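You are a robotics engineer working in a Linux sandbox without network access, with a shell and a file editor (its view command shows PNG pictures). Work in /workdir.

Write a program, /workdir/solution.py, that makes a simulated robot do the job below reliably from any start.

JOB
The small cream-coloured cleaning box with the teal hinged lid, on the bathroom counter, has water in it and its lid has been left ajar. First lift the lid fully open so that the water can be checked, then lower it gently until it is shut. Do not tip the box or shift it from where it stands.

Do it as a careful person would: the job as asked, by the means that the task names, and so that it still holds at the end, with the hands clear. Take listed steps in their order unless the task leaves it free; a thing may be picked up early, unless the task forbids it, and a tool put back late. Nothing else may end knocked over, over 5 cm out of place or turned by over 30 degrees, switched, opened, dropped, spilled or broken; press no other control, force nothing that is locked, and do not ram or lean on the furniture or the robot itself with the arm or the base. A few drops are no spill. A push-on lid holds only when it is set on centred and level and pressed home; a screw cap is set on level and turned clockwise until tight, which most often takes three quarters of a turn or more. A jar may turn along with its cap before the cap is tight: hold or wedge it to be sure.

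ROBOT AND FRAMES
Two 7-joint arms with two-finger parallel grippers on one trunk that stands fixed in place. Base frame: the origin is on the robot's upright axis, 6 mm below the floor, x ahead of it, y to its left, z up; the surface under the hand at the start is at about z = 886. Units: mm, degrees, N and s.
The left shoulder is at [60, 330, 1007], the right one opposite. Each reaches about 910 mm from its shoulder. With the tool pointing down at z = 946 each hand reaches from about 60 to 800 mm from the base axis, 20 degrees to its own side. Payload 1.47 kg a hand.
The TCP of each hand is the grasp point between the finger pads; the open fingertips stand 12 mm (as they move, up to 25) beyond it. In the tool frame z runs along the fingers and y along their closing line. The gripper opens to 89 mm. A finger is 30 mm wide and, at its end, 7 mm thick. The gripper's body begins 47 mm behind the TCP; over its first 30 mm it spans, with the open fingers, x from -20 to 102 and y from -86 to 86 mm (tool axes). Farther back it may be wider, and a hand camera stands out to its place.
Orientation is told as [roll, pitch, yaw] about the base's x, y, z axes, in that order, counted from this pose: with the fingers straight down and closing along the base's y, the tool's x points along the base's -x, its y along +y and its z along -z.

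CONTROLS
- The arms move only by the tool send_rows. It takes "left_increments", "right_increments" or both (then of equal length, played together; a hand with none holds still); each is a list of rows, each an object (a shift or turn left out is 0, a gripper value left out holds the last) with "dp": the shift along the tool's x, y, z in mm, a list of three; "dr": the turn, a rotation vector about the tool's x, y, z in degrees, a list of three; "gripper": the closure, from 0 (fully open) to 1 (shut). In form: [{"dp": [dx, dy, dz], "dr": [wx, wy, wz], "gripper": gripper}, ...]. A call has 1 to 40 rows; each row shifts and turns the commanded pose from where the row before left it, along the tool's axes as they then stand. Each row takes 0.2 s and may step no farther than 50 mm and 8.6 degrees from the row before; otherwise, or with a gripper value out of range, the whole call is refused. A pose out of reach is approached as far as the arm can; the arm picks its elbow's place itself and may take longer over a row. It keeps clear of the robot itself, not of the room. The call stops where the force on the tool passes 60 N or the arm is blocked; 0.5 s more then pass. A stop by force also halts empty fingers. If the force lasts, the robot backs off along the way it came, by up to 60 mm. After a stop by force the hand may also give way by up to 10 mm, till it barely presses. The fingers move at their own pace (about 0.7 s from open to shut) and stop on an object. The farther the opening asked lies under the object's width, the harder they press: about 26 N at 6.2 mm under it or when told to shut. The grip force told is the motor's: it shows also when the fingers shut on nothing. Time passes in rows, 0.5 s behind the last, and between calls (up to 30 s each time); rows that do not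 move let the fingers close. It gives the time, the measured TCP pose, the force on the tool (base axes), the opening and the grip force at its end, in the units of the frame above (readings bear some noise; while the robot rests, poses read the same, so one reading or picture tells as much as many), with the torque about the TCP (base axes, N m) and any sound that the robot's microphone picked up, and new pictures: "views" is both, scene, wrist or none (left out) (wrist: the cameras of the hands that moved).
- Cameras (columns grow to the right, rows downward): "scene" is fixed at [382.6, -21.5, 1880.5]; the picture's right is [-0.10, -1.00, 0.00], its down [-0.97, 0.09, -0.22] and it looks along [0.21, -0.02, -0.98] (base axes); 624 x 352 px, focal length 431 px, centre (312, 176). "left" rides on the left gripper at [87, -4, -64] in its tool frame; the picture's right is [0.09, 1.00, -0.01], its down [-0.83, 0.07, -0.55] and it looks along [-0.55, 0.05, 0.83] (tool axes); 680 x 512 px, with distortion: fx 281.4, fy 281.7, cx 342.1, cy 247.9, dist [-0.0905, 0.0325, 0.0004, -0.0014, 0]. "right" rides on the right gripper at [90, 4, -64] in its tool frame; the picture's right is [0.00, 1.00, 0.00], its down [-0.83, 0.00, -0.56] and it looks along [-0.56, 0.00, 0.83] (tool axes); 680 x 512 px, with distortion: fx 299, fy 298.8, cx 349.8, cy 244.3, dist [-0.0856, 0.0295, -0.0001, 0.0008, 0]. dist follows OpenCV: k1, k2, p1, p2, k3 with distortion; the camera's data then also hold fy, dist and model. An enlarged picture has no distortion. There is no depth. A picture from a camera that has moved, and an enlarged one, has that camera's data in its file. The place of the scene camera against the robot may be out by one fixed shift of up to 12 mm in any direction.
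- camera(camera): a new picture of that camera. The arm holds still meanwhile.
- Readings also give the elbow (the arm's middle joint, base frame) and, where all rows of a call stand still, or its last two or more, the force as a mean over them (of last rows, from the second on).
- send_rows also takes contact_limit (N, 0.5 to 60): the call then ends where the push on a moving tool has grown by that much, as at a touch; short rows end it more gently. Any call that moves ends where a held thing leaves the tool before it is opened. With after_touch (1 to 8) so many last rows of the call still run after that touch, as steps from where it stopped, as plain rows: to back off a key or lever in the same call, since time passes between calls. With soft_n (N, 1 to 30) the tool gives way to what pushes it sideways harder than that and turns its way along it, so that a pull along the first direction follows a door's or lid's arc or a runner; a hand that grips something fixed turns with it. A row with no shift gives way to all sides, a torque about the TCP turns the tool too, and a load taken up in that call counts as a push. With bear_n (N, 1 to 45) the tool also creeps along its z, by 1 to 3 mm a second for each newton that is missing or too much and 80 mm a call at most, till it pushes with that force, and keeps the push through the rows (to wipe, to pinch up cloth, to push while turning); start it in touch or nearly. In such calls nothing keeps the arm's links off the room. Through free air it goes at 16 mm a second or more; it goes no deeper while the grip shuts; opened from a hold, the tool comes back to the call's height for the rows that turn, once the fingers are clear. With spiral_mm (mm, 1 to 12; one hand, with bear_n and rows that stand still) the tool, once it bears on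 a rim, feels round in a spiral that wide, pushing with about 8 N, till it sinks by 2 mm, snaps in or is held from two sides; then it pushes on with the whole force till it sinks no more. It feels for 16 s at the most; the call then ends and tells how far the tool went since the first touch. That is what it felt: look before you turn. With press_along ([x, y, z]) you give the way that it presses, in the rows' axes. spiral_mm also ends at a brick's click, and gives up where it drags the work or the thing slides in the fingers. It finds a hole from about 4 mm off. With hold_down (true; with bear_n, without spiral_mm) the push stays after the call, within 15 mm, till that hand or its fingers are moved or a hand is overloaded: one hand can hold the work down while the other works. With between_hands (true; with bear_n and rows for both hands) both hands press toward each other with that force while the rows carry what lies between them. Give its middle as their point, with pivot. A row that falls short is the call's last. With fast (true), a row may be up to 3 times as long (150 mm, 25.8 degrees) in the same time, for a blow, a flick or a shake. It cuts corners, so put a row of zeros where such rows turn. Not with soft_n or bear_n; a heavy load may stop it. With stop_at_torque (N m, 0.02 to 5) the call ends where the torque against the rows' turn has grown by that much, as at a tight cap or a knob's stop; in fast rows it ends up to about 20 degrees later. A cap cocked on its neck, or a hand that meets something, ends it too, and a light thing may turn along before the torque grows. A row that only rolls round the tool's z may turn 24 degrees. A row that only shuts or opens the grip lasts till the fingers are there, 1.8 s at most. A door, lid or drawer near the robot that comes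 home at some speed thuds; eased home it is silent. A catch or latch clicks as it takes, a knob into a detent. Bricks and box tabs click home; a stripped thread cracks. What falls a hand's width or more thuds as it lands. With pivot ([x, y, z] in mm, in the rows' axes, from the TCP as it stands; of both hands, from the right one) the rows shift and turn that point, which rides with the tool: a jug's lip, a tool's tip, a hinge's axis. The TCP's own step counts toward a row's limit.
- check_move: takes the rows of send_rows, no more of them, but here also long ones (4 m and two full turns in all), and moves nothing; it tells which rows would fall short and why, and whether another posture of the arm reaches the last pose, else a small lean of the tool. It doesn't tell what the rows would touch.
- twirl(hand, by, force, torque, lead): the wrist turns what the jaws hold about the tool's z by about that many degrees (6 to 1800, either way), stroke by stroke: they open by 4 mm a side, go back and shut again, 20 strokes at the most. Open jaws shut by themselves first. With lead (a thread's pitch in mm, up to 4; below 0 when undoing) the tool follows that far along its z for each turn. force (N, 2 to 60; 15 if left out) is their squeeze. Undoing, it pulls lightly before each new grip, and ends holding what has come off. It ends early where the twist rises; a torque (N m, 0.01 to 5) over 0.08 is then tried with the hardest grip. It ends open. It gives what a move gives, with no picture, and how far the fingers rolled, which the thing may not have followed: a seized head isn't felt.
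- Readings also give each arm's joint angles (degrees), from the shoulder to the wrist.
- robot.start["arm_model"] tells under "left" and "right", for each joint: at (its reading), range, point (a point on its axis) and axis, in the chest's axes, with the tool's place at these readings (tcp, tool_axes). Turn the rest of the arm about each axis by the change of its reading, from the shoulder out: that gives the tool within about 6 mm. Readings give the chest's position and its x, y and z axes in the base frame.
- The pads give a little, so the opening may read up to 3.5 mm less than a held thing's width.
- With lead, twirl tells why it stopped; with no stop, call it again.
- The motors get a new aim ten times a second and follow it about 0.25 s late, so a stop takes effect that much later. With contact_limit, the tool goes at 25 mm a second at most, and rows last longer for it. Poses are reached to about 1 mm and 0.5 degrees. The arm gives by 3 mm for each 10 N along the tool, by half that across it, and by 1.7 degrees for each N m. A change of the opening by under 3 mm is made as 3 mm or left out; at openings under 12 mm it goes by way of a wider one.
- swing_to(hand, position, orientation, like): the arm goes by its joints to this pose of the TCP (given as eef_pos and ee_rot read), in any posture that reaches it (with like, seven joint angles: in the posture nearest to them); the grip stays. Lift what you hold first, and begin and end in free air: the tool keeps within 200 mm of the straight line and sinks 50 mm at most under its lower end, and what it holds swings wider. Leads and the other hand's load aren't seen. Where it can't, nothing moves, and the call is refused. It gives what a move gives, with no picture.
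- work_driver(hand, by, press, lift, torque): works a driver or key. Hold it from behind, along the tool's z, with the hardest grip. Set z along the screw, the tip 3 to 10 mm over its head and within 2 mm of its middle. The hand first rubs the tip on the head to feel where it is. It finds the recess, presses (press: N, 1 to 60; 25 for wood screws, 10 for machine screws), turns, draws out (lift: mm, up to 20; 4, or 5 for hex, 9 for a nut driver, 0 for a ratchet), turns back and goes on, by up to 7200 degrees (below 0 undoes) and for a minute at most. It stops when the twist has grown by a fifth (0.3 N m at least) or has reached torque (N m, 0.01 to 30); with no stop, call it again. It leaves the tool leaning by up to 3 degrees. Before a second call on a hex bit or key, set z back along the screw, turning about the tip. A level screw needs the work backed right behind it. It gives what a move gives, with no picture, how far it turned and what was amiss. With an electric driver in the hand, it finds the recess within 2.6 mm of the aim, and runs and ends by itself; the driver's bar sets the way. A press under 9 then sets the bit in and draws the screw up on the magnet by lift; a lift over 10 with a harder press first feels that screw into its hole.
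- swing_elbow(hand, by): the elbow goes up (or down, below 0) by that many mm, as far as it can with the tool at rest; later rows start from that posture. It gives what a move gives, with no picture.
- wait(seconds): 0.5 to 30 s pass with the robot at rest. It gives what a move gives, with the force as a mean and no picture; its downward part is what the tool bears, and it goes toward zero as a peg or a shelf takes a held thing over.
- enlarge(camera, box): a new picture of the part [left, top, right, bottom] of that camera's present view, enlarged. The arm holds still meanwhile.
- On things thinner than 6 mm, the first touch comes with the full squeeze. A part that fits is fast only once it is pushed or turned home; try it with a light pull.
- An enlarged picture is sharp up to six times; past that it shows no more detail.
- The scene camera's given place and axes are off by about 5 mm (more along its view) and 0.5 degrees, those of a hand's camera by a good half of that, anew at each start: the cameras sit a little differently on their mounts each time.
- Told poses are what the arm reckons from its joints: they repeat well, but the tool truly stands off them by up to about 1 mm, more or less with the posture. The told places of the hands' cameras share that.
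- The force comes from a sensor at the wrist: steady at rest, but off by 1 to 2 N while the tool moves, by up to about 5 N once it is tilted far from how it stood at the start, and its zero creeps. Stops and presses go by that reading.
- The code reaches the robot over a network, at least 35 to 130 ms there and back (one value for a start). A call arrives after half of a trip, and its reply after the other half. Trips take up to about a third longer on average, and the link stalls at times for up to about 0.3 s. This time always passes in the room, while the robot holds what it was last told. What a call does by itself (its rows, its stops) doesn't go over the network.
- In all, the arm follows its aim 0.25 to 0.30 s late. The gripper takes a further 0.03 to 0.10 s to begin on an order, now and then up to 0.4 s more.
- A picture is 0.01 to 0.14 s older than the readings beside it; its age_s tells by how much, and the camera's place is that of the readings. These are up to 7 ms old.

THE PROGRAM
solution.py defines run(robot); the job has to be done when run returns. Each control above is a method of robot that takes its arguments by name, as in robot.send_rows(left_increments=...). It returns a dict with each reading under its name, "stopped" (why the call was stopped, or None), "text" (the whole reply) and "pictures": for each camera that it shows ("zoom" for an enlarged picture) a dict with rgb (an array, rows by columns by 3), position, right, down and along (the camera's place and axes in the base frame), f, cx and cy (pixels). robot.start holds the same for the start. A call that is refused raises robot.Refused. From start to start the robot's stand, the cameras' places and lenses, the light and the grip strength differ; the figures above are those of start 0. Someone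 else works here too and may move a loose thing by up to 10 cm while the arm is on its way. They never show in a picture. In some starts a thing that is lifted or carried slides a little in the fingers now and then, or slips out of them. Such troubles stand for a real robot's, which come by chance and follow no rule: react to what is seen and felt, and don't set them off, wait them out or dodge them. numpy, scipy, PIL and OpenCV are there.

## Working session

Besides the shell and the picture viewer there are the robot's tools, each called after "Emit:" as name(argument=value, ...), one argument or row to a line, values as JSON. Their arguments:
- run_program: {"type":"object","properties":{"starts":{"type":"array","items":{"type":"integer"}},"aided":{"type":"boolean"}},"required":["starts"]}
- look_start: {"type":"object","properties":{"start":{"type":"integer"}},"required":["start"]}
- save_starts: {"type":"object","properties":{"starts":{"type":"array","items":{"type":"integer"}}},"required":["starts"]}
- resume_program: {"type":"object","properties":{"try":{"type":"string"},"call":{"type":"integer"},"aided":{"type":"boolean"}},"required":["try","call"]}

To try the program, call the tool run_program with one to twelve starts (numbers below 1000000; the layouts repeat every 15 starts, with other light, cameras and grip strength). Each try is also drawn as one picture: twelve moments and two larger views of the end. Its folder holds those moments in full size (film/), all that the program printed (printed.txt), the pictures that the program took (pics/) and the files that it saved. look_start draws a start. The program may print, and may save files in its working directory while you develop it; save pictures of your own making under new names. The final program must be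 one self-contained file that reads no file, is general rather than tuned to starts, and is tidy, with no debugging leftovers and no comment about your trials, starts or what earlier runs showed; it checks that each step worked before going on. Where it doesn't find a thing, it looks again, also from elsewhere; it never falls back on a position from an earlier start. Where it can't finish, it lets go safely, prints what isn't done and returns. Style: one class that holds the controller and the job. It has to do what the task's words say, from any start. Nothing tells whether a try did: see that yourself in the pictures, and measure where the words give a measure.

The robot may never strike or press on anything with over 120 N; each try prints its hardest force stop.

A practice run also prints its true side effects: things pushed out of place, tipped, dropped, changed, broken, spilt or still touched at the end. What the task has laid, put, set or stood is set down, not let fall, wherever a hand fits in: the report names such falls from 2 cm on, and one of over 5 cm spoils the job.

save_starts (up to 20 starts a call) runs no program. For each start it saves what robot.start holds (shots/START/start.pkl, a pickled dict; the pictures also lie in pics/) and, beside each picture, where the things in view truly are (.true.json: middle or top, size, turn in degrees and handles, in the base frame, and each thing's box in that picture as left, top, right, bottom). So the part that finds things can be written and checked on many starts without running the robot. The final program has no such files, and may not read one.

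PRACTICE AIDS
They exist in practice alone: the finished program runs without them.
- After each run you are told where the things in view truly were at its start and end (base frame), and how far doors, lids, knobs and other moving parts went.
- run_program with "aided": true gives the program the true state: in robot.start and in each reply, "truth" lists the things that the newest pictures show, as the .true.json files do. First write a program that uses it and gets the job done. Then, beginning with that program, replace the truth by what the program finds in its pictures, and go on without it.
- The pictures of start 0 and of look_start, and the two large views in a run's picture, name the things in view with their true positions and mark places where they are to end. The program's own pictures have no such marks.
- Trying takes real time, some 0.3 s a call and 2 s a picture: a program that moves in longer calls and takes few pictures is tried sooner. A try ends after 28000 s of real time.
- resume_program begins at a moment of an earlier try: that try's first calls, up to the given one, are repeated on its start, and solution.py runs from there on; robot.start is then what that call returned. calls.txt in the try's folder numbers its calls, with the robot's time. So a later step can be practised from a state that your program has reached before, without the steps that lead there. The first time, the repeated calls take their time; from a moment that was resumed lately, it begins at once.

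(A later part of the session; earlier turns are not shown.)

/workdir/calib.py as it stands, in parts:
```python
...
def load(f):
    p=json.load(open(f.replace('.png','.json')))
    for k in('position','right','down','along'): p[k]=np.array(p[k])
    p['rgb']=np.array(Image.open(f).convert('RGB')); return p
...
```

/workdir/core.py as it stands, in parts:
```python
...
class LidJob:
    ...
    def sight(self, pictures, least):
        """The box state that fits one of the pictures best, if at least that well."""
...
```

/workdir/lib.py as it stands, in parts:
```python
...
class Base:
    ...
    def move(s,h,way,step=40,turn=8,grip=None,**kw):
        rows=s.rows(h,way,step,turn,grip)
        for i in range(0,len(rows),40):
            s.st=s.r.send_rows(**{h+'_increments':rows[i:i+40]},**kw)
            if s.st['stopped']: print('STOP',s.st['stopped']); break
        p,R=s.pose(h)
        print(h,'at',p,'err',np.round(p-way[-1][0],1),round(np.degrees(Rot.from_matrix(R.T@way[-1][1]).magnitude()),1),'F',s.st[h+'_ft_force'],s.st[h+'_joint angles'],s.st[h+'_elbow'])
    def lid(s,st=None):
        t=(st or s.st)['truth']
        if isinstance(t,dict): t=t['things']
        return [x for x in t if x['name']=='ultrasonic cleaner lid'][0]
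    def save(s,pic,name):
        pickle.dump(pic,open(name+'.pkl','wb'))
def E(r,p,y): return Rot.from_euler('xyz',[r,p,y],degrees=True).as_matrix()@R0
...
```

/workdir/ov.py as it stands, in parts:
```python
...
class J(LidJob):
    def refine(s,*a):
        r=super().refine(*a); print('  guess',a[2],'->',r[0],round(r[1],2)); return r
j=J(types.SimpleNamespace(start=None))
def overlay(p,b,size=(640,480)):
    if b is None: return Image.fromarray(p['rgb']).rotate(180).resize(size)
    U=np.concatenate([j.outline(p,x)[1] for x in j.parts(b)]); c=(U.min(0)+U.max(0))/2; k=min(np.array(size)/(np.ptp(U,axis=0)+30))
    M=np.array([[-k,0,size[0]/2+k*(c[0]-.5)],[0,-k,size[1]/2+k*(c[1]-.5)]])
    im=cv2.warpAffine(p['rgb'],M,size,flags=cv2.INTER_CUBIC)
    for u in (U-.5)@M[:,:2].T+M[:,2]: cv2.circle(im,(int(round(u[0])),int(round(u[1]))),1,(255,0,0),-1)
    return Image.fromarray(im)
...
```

```bash
cd /workdir; for s in 0 3; do echo == $s; grep -v '^  mv' runs/008_start$s/log.txt | uniq; done; echo == 7; uniq runs/008_start7/log.txt
```

```text
== 0
sight 0 0.97 [ 691.7  -48.9 1001.2   -2.    25.2] err [ 1.7 -4.9  4.2  0.3  0.2]
sight 1 0.78 [697.9 -46.1 996.6  -2.4  25.4] err [ 7.9 -2.1 -0.4 -0.1  0.4]
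sight 2 0.57 [700.  -45.6 998.5  -2.1  25.7] err [10.  -1.6  1.5  0.2  0.7]
SURVEY [ 6.5 -1.5  3.6  0.   0.6] cam [-0.8  0.1  4.1] slope 45.0 right
sight 3 0.51 None err None
FEEL True 0.88 [0.2 0.3 0.2 0.2 1.8] 
    pos [-0.2  0.8  0.8  0.8  1.3]
  TRUE [(98.0, [690.0, -44.0, 997.0], None, None), (None, None, 0, [886.0, 991.0])]
LIFT True [ 1.2 -1.3  4.4  0. ]
sight 4 0.58 [ 694.   -46.5 1003.7   -2.5   36.8] err [  4.   -2.5   6.7  -0.2 -61.2]
sight 5 0.56 [ 693.8  -46.6 1003.1   -2.5   37. ] err [  3.8  -2.6   6.1  -0.2 -61. ]
sight 6 0.6 [700.  -47.1 998.4  -2.7  98.8] err [10.  -3.1  1.4 -0.4  0.8]
sight 7 0.72 [699.  -47.2 994.4  -2.7 100. ] err [ 9.  -3.2 -2.6 -0.5  2. ]
sight 8 0.38 None err None
sight 9 0.79 [698.9 -46.9 994.5  -2.6  99.7] err [ 8.9 -2.9 -2.5 -0.3  1.7]
sight 10 0.6 [699.  -46.7 998.9  -2.5  98.9] err [ 9.  -2.7  1.9 -0.2  0.9]
SURVEY [ 2.7 -2.4  0.1 -0.3  1.3] cam [-5.6  0.1  3.3] slope 45.0 right
FEEL True 2.5 [-0.1 -0.1 -0.  -0.1 -0.2 -0.2 -0.2 -0.1 -0.1  1.1  2.4  3.7] 
    pos [0.8 0.8 1.9 3.  3.9 3.9 4.8 6.  6.  6.4 6.5 6.5]
  TRUE [(-0.0, [690.0, -44.0, 997.0], None, None), (None, None, 0, [886.0, 991.0])]
sight 11 0.96 [696.6 -46.5 997.5  -2.5   0.3] err [ 6.6 -2.5  0.5 -0.2  0.3]
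== 3
sight 0 0.95 [ 752.7   -6.1 1021.8    1.1   24.9] err [-12.3   3.9  22.8  -0.   -0.1]
sight 1 0.8 [766.4 -11.5 999.9   1.4  25.4] err [ 1.4 -1.5  0.9  0.3  0.4]
sight 2 0.61 [769.1  -8.7 997.6   2.3  25.9] err [ 4.1  1.3 -1.4  1.1  0.9]
SURVEY [6.1 1.3 3.5 0.7 0.7] cam [ 5.  -0.   1.8] slope 36.0 right
sight 3 0.53 None err None
FEEL True 1.04 [ 0.2  0.1  0.   0.1 -0.   0.7  0.6  3.2] 
    pos [1.  1.  1.  2.2 2.2 2.7 2.7 2.7]
  TRUE [(98.0, [765.0, -10.0, 999.0], None, None), (None, None, 0, [888.0, 993.0])]
LIFT True [0.8 1.1 4.2 0.7]
sight 4 0.62 [ 762.7  -10.6 1006.4    1.7   37.3] err [ -2.3  -0.6   7.4   0.5 -60.7]
sight 5 0.66 [ 762.7  -10.6 1006.5    1.7   37.3] err [ -2.3  -0.6   7.5   0.5 -60.7]
sight 6 0.57 [768.  -12.1 998.4   1.1  99.4] err [ 3.  -2.1 -0.6 -0.1  1.4]
sight 7 0.69 [ 762.8  -10.5 1006.9    1.8   37.5] err [ -2.2  -0.5   7.9   0.6 -60.5]
sight 8 0.57 [768.  -11.8 998.2   1.2  98.7] err [ 3.  -1.8 -0.8  0.   0.7]
sight 9 0.75 [767.6 -11.7 997.9   1.2  99.6] err [ 2.6 -1.7 -1.1  0.1  1.6]
sight 10 0.55 [768.3 -12.2 998.    1.1  99.1] err [ 3.3 -2.2 -1.  -0.1  1.1]
SURVEY [ 2.7 -2.2 -0.   0.   1.3] cam [0.3 0.  1. ] slope 39.0 right
FEEL True 2.5 [ 0.1  0.   0.1  0.  -0.  -0.   0.1  0.1  0.4  0.5  2.3  3.7] 
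    pos [1.2 1.2 1.9 2.9 3.8 3.8 4.8 5.9 6.6 6.6 6.6 6.7]
  TRUE [(-0.0, [765.0, -10.0, 999.0], None, None), (None, None, 0, [888.0, 993.0])]
sight 11 0.95 [ 765.3  -12.  1000.9    1.2    0.2] err [ 0.3 -2.   1.9  0.1  0.2]
== 7
sight 0 0.91 [759.7 135.1 993.3   5.7  24.3] err [ 4.7 -4.9  9.3 -0.  -0.7]
  mv 3.1 [ 0.6  0.9 -0.4] [30.2, -38.8, -12.8, 101.0, -11.8, 107.3, -165.2] [-58.0, -411.9, 1268.1] [0.1, 0.5, 0.0]
  mv 5.7 [-0.2 -0.4  1.1] [58.3, 6.5, -33.9, 74.9, -2.7, 89.4, -149.4] [124.8, 280.9, 1293.1] [-0.1, -0.1, 0.1]
sight 1 0.87 [750.6 144.4 987.2   6.3  25.7] err [-4.4  4.4  3.2  0.6  0.7]
  mv 9.2 [-0.1 -0.8  0.7] [56.6, -15.0, -24.5, 130.2, -59.6, 37.9, -102.0] [62.2, 367.1, 1301.9] [0.6, -1.4, 0.4]
sight 2 0.53 None err None
  mv 12.7 [-0.9  0.4 -0.8] [60.8, 2.4, -34.6, 80.6, -5.0, 87.1, -148.1] [112.8, 295.9, 1298.1] [0.6, -0.1, 0.0]
sight 3 0.86 [750.6 144.4 987.2   6.4  25.5] err [-4.4  4.4  3.2  0.6  0.5]
  mv 16.2 [-0.4  0.4 -0. ] [57.3, -15.0, -25.0, 130.1, -60.1, 38.3, -101.6] [62.9, 366.8, 1302.1] [0.6, -1.5, -0.1]
sight 4 0.52 None err None
  mv 19.8 [-0.6 -0.6 -0.1] [62.3, -1.9, -37.4, 84.5, -7.3, 86.6, -148.9] [102.9, 316.9, 1301.0] [-0.3, -0.2, 0.2]
sight 5 0.84 [751.  144.6 986.8   6.3  25.6] err [-4.   4.6  2.8  0.6  0.6]
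  mv 23.2 [-0.5 -0.4  0.7] [55.9, -17.4, -25.7, 132.2, -60.6, 37.3, -103.4] [55.0, 377.9, 1301.1] [0.4, -1.4, 0.3]
sight 6 0.52 None err None
  mv 26.7 [-0.8 -0.5 -0.1] [60.7, 8.0, -33.7, 74.6, -2.6, 88.7, -146.4] [126.2, 271.0, 1290.9] [0.3, -0.4, 0.0]
sight 7 0.76 [750.6 143.4 987.2   6.1  25.7] err [-4.4  3.4  3.2  0.3  0.7]
  mv 30.0 [-0.1 -0.3 -0.2] [60.5, -13.1, -26.6, 128.3, -59.5, 38.4, -101.0] [69.8, 358.9, 1302.9] [0.2, -1.5, 0.5]
sight 8 0.56 [755.8 145.8 980.6   7.   27. ] err [ 0.8  5.8 -3.4  1.3  2. ]
SURVEY [7.9 6.3 7.3 0.8 1.3] cam [12.6  0.3  2.2] slope 45.0 left
  mv 33.3 [ 0.1  0.5 -0.1] [58.1, -4.7, -32.3, 122.2, -51.8, 31.6, -110.2] [94.0, 328.1, 1303.0] [0.5, -1.6, 0.5]
MOVE FAILED stopped in row 4 (left hand): the force on the tool changed by as much as was asked; the commanded pose now lies on the row's line, as far along as the tool got [-20.1  -2.5  19.4] [57.4, -2.5, -32.7, 121.7, -51.5, 29.5, -110.1] [0.3, -1.3, 0.3]
TEXT stopped in row 4 (left hand): the force on the tool changed by as much as was asked; the commanded pose now lies on the row's line, as far along as the tool got
LIFT False [7.9 6.3 7.3 0.8]
  mv 36.9 [-0.1  0.2  0.2] [58.7, -11.1, -28.8, 123.7, -52.5, 38.0, -110.0] [76.0, 353.0, 1303.1] [0.6, -1.4, 0.3]
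  mv 38.8 [ 0.3 -1.3  0.7] [58.9, 6.7, -35.7, 75.1, -2.2, 89.3, -150.1] [126.0, 280.1, 1293.1] [0.3, 0.0, 0.3]
sight 9 0.85 [753.5 143.8 987.1   6.5  25. ] err [-4.5  3.8  3.1  0.1  0.8]
  mv 41.1 [-0.   0.1  0.2] [58.8, 6.0, -35.6, 76.1, -2.1, 88.5, -150.2] [123.9, 283.0, 1294.1] [-0.2, -0.3, 0.0]
sight 10 0.85 [753.6 143.8 987.2   6.4  24.9] err [-4.4  3.8  3.2  0.   0.7]
  mv 44.4 [ 0.2  0.7 -0.7] [58.5, -14.5, -26.4, 129.7, -60.4, 38.0, -101.7] [64.9, 365.9, 1301.9] [0.4, -1.1, 0.4]
sight 11 0.52 None err None
  mv 48.1 [-0.1 -1.   0. ] [61.8, 4.1, -36.6, 78.8, -3.9, 87.9, -148.3] [117.1, 289.3, 1296.1] [0.2, -0.2, 0.1]
sight 12 0.81 [753.5 144.  987.4   6.5  24.7] err [-4.5  4.   3.4  0.2  0.5]
  mv 51.5 [ 0.1 -0.2  0.8] [59.1, -14.6, -26.8, 129.6, -61.0, 38.3, -101.1] [66.1, 366.9, 1301.9] [0.5, -1.2, 0.6]
sight 13 0.54 None err None
  mv 55.1 [-0.4 -0.6  0.2] [63.9, -1.2, -39.6, 83.8, -6.5, 86.7, -149.7] [105.0, 314.0, 1301.0] [-0.1, -0.4, 0.0]
sight 14 0.84 [753.7 144.  987.5   6.4  24.7] err [-4.3  4.   3.5  0.1  0.5]
  mv 58.4 [ 0.1  0.4 -0.2] [57.2, -16.7, -26.8, 131.5, -61.0, 37.9, -103.1] [59.1, 376.1, 1301.0] [0.2, -1.2, 0.3]
sight 15 0.52 None err None
  mv 62.1 [-0.6  0.1  0. ] [61.2, 8.6, -35.0, 74.0, -1.6, 88.6, -146.6] [128.1, 268.9, 1290.1] [-0.3, -0.5, -0.2]
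sight 16 0.82 [753.2 143.2 987.3   6.4  24.9] err [-4.8  3.2  3.3  0.1  0.7]
  mv 65.5 [-0.4 -0.3 -0.8] [63.0, -12.3, -28.6, 127.2, -59.1, 39.6, -101.0] [74.1, 357.2, 1302.9] [0.6, -1.3, 0.6]
sight 17 0.53 None err None
  mv 69.6 [-0.1  0.2  0.4] [66.5, -4.5, -42.6, 86.3, -9.2, 86.6, -150.1] [98.9, 330.0, 1302.0] [0.0, 0.0, 0.0]
sight 18 0.83 [753.5 144.2 987.8   6.4  24.7] err [-4.5  4.2  3.8  0.   0.5]
  mv 72.9 [-0.1 -0.5  0.3] [57.1, -18.7, -28.1, 133.0, -61.9, 37.2, -103.7] [52.8, 386.0, 1299.0] [0.4, -1.2, -0.1]
sight 19 0.57 [751.7 147.6 985.2   8.1  24.1] err [-6.3  7.6  1.2  1.8 -0.1]
SURVEY [-1.8  8.1  0.3  0.9  0.2] cam [ 2.4 -0.  -3.8] slope 45.0 left
  mv 76.0 [ 0.7  0.7 -0.2] [57.7, -5.1, -31.6, 124.1, -54.4, 31.1, -106.6] [93.1, 329.1, 1303.0] [0.2, -1.3, 0.4]
  mv 78.3 [-0.7  0.4 -0.2] [55.5, 2.1, -33.2, 122.0, -53.2, 24.6, -106.6] [115.0, 301.0, 1297.9] [0.4, -1.4, 0.6]
sight 20 0.48 None err None
  mv 86.8 [ 0.1 -0.6 -0.2] [47.1, 12.9, -29.9, 99.3, -25.7, 31.2, -135.2] [154.2, 266.9, 1282.0] [0.2, -1.3, 0.3]
  mv 89.3 [ 0.  -0.1 -0.1] [47.3, 12.1, -29.9, 100.2, -25.8, 31.1, -134.9] [150.9, 270.0, 1284.1] [0.3, -1.4, 0.1]
  mv 94.9 [ 0.3  0.3 -0.4] [45.7, 18.0, -31.2, 93.6, -17.9, 30.7, -141.4] [172.0, 254.0, 1272.1] [0.1, -1.5, 0.0]
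FEEL True 0.8 [ 0.1  0.1  0.4  0.2  0.   0.1 -0.   0.3  0.1 -0.  -0.   0.4  0.1  0.   0.   0.4  0.2  0.1  0.1  0.   0.1 -0.   0.2  0.   1.9] 
    pos [-0.1 -0.1  1.   1.   1.1  1.7  1.8  2.5  3.3  3.3  3.3  4.   4.8  4.8  4.8  5.2  5.9  5.9  5.9  6.6  7.4  7.3  8.1  8.1  8.3]
  TRUE [(98.0, [758.0, 140.0, 984.0], None, None), (None, None, 0, [873.0, 978.0])]
LIFT True [-0.8  8.2  0.2  0.9]
  mv 138.7 [ 0.2  0.2 -1.4] [48.5, 12.0, -31.3, 95.2, -22.2, 35.3, -138.9] [149.9, 270.0, 1284.0] [0.6, -1.5, 0.1]
  mv 141.1 [-0.5 -0.1  0.7] [49.6, 4.0, -24.0, 78.7, -4.8, 87.5, -147.2] [120.0, 291.9, 1296.0] [0.0, -0.4, 0.1]
sight 21 0.68 [754.2 144.1 985.3   6.6 100.1] err [-3.8  4.1  1.3  0.3  2.1]
  mv 148.4 [0.2 0.2 0.8] [40.0, 26.0, -30.4, 69.9, -6.1, 45.5, -153.1] [207.0, 242.1, 1251.0] [0.4, -1.6, 0.2]
  mv 152.3 [ 0.1 -0.5  0.2] [36.4, 31.6, -28.4, 70.5, -4.5, 39.0, -153.2] [230.0, 235.9, 1232.0] [0.2, -1.5, 0.2]
  mv 164.1 [-0.9  0.6 -0.4] [58.5, 5.4, -38.1, 116.5, -43.0, 24.6, -116.9] [124.0, 288.0, 1295.1] [0.4, -1.3, 0.0]
  mv 167.7 [ 0.4 -0.6  0.4] [58.4, 6.8, -38.3, 117.6, -45.6, 22.9, -113.4] [127.1, 282.9, 1293.2] [0.5, -1.4, 0.2]
FEEL True 2.5 [0.1 0.1 0.1 0.1 0.  0.1 0.  0.1 0.  0.1 1.4 2.6] 
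    pos [1.1 1.  2.2 3.3 3.2 4.3 5.2 6.1 6.  7.1 7.3 7.4]
  TRUE [(-0.0, [758.0, 140.0, 984.0], None, None), (None, None, 0, [873.0, 978.0])]
  mv 191.5 [-0.2 -0.3 -1.8] [60.9, -2.2, -36.1, 121.0, -51.2, 30.3, -109.7] [102.0, 318.1, 1301.1] [0.5, -1.4, -0.1]
  mv 193.6 [ 0.4 -0.2  0.4] [61.1, 4.6, -36.6, 78.7, -3.5, 87.5, -148.3] [119.0, 288.2, 1295.9] [0.3, -0.1, 0.0]
sight 22 0.93 [752.2 143.2 988.2   6.4   0.5] err [-5.8  3.2  4.2  0.   0.5]
  mv 198.0 [ 0.2 -0.4 -0.5] [56.8, -44.2, -21.4, 100.0, -23.2, 112.5, -150.4] [-16.9, 481.9, 1251.0] [0.2, -0.5, -0.4]
```

```bash
cd /workdir; cat > ov2.py <<'E'
from ov import *
L=sys.argv[1:]
W=Image.new('RGB',(500*3,375*((len(L)+2)//3)))
for k,a in enumerate(L):
    raw=a.endswith('r'); a=a.rstrip('r'); d,n=a.split(':'); p=pickle.load(open(f'runs/{d}/v{n}.pkl','rb')); print(a,p['T'])
    W.paste(overlay(p,None if raw else j.sight([p],0),(500,375)),(500*(k%3),375*(k//3)))
W.save('m1.png')
E
python3 ov2.py 008_start7:1 008_start7:8 008_start7:8r 008_start3:2 008_start3:4 008_start3:4r
```

```text
008_start7:1 [755.  140.  984.    5.8  25. ]
  guess [[ 1.4  1.   0.5 ... -6.  -4.7 -3.6]
 [ 1.3  0.9  0.3 ... -5.5 -3.7 -2.4]
 [ 1.5  1.1  0.5 ... -4.  -1.8 -0.7]
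 ...
 [-8.5 -8.5 -8.5 ...  4.8  5.1  5. ]
 [-8.2 -8.2 -8.1 ...  4.4  4.8  4.8]
 [-8.  -8.  -8.1 ...  4.1  4.5  4.6]] -> [750.6 144.5 987.1   6.3  25.7] 0.86
  guess [[ 1.4  1.   0.5 ... -6.  -4.7 -3.6]
 [ 1.3  0.9  0.3 ... -5.5 -3.7 -2.4]
 [ 1.5  1.1  0.5 ... -4.  -1.8 -0.7]
 ...
 [-8.5 -8.5 -8.5 ...  4.8  5.1  5. ]
 [-8.2 -8.2 -8.1 ...  4.4  4.8  4.8]
 [-8.  -8.  -8.1 ...  4.1  4.5  4.6]] -> [750.6 144.4 987.2   6.3  25.7] 0.87
008_start7:8 [755.  140.  984.    5.8  25. ]
  guess [[  3.4   3.4   3.5 ...   1.    1.    0.9]
 [  3.2   3.3   3.3 ...   1.2   1.1   1.1]
 [  3.    3.    3.  ...   1.1   1.1   1. ]
 ...
 [-10.5 -10.4 -10.2 ...   1.8   1.8   1.8]
 [-10.4 -10.4 -10.2 ...   1.6   1.7   2. ]
 [-10.4 -10.4 -10.3 ...   1.6   1.7   2. ]] -> [755.7 145.8 980.7   7.   27. ] 0.56
  guess [[  3.4   3.4   3.5 ...   1.    1.    0.9]
 [  3.2   3.3   3.3 ...   1.2   1.1   1.1]
 [  3.    3.    3.  ...   1.1   1.1   1. ]
 ...
 [-10.5 -10.4 -10.2 ...   1.8   1.8   1.8]
 [-10.4 -10.4 -10.2 ...   1.6   1.7   2. ]
 [-10.4 -10.4 -10.3 ...   1.6   1.7   2. ]] -> [755.8 145.8 980.6   7.   27. ] 0.56
  guess [[  3.4   3.4   3.5 ...   1.    1.    0.9]
 [  3.2   3.3   3.3 ...   1.2   1.1   1.1]
 [  3.    3.    3.  ...   1.1   1.1   1. ]
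 ...
 [-10.5 -10.4 -10.2 ...   1.8   1.8   1.8]
 [-10.4 -10.4 -10.2 ...   1.6   1.7   2. ]
 [-10.4 -10.4 -10.3 ...   1.6   1.7   2. ]] -> [ 648.5   46.7 1048.1  -20.     1. ] 0.1
008_start7:8 [755.  140.  984.    5.8  25. ]
008_start3:2 [765.  -10.  999.    1.1  25. ]
  guess [[ -0.8  -0.6  -0.3 ...  -3.1  -3.1  -3.3]
 [ -0.6  -0.4  -0.2 ...  -3.2  -3.1  -3.2]
 [ -0.3  -0.1  -0.  ...  -3.2  -3.3  -3.2]
 ...
 [ -7.3  -7.4  -7.6 ... -17.6 -15.8 -15. ]
 [ -7.6  -7.6  -7.8 ... -24.6 -22.3 -21.2]
 [ -7.8  -7.7  -7.9 ... -28.1 -25.5 -24.3]] -> [769.1  -8.7 997.6   2.3  25.9] 0.61
  guess [[ -0.8  -0.6  -0.3 ...  -3.1  -3.1  -3.3]
 [ -0.6  -0.4  -0.2 ...  -3.2  -3.1  -3.2]
 [ -0.3  -0.1  -0.  ...  -3.2  -3.3  -3.2]
 ...
 [ -7.3  -7.4  -7.6 ... -17.6 -15.8 -15. ]
 [ -7.6  -7.6  -7.8 ... -24.6 -22.3 -21.2]
 [ -7.8  -7.7  -7.9 ... -28.1 -25.5 -24.3]] -> [768.9  -8.6 997.6   2.3  25.8] 0.6
  guess [[ -0.8  -0.6  -0.3 ...  -3.1  -3.1  -3.3]
 [ -0.6  -0.4  -0.2 ...  -3.2  -3.1  -3.2]
 [ -0.3  -0.1  -0.  ...  -3.2  -3.3  -3.2]
 ...
 [ -7.3  -7.4  -7.6 ... -17.6 -15.8 -15. ]
 [ -7.6  -7.6  -7.8 ... -24.6 -22.3 -21.2]
 [ -7.8  -7.7  -7.9 ... -28.1 -25.5 -24.3]] -> [ 691.6  -24.8 1052.8    1.2    4.3] 0.2
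008_start3:4 [765.  -10.  999.    1.1  98. ]
  guess [[-0.4 -0.6 -0.7 ... 10.7 10.4 10.3]
 [-0.2 -0.4 -0.7 ... 10.4 10.2 10.2]
 [-0.1 -0.3 -0.6 ... 10.2 10.2 10.2]
 ...
 [-7.  -6.9 -6.7 ...  6.8  7.1  6.5]
 [-7.  -7.1 -7.1 ...  7.2  7.5  7.1]
 [-7.1 -7.3 -7.3 ...  7.   7.6  7.5]] -> [ 762.7  -10.6 1006.4    1.7   37.3] 0.62
  guess [[-0.4 -0.6 -0.7 ... 10.7 10.4 10.3]
 [-0.2 -0.4 -0.7 ... 10.4 10.2 10.2]
 [-0.1 -0.3 -0.6 ... 10.2 10.2 10.2]
 ...
 [-7.  -6.9 -6.7 ...  6.8  7.1  6.5]
 [-7.  -7.1 -7.1 ...  7.2  7.5  7.1]
 [-7.1 -7.3 -7.3 ...  7.   7.6  7.5]] -> [ 762.6  -10.6 1006.5    1.7   37.3] 0.61
  guess [[-0.4 -0.6 -0.7 ... 10.7 10.4 10.3]
 [-0.2 -0.4 -0.7 ... 10.4 10.2 10.2]
 [-0.1 -0.3 -0.6 ... 10.2 10.2 10.2]
 ...
 [-7.  -6.9 -6.7 ...  6.8  7.1  6.5]
 [-7.  -7.1 -7.1 ...  7.2  7.5  7.1]
 [-7.1 -7.3 -7.3 ...  7.   7.6  7.5]] -> [ 762.7  -10.5 1006.4    1.7   37.3] 0.62
008_start3:4 [765.  -10.  999.    1.1  98. ]
```

View /workdir/m1.png

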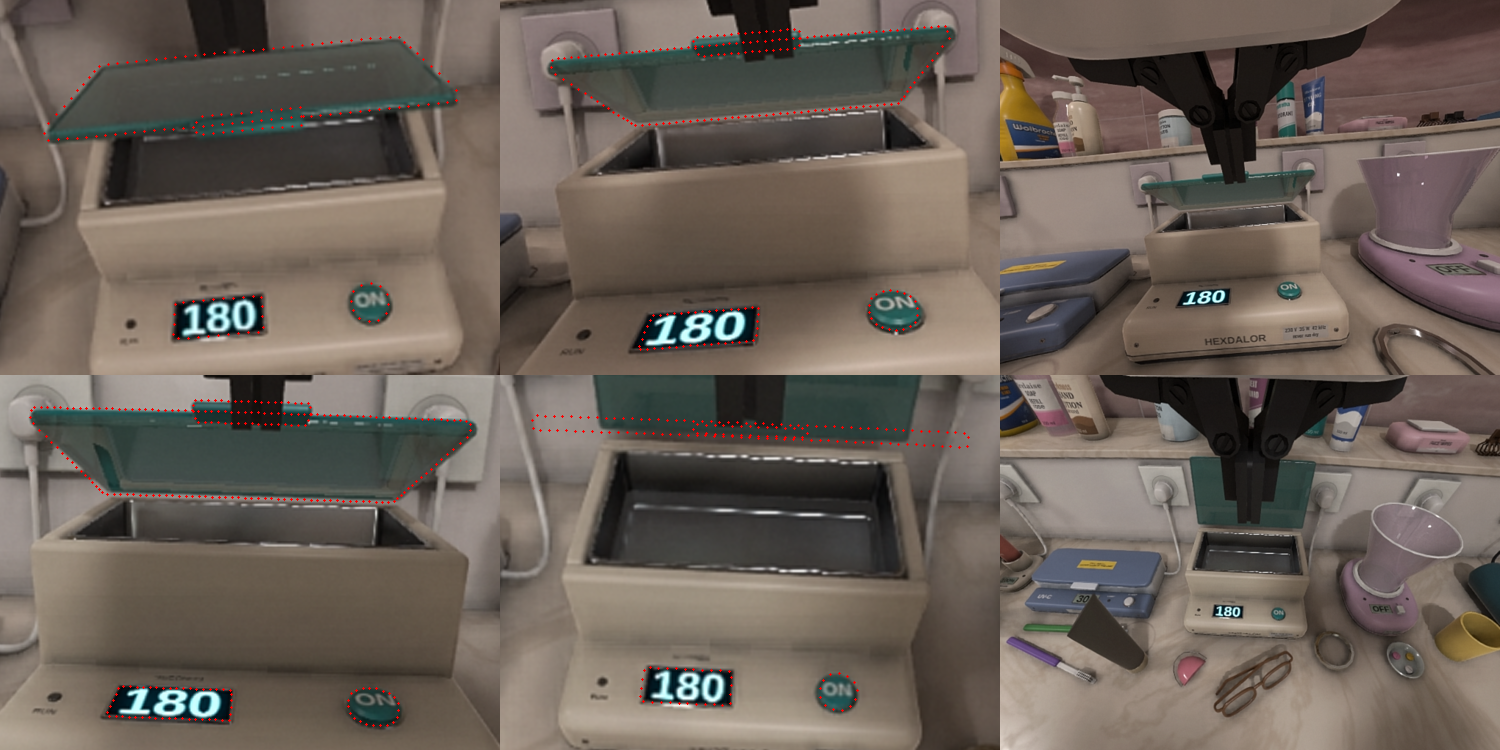

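```bash
cd /workdir; sed -i "s/print('  guess',a\[2\],/print('  guess',a[3],/" ov.py; cat > e6.py <<'E'
def run(robot):
    import io,contextlib
    with contextlib.redirect_stdout(open('log.txt','w')): go(robot)
def go(robot):
    s=Base(robot)
    L=s.lid()
    H=np.array(L['pivot']); yaw=np.degrees(np.arctan2(-L['axis'][0],L['axis'][1])); B=Rot.from_euler('z',yaw,degrees=True).as_matrix()
    h='left' if H[1]>0 else 'right'; o='right' if h=='left' else 'left'; sg=1 if h=='left' else -1
    def tcp(x,z,p): return H+B@np.array([x,0,z]),E(0,p-90,yaw)
    def pose(tip,p,side=0):
        R=E(0,p-90,yaw); return H+B@np.array([tip[0],0,tip[1]])-25*R[:,2]-side*15*R[:,0],R
    def onlid(th,r,n):
        t=np.radians(th); return np.array((-r*np.cos(t)+n*np.sin(t), r*np.sin(t)+n*np.cos(t)))
    def shot(n,*v):
        s.move(h,[tcp(*v)],step=25,turn=6,grip=0); s.st=robot.wait(seconds=.7)
        r=robot.camera(camera=h); pic=r['pictures'][h]; pic['T']=np.array([*H,yaw,s.lid(r)['now']]); pic['axes']=s.pose(h)[1]; pic['tcp']=s.pose(h)[0]; s.save(pic,n)
    s.move(o,[(np.array([320,-sg*330,1260.]),E(0,-10,0))])
    shot('v1',-215,205,78); shot('v2',-175,145,86); shot('v3',-210,90,43); shot('v4',-207,76,33)
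    s.move(h,[pose((-160,50),45,-1)],grip=1,step=10); s.move(h,[pose((-124,17),45,-1)]+[pose(onlid(t,110,-5),45,-1) for t in range(22,97,2)],step=8)
    s.move(h,[pose((-40,140),45,-1)],step=20)
    shot('v5',-215,205,78); shot('v6',-190,170,58)
    s.move(h,[tcp(-300,250,78)])
E
cat lib.py e6.py > solution.py
```

```text
(no output)
```

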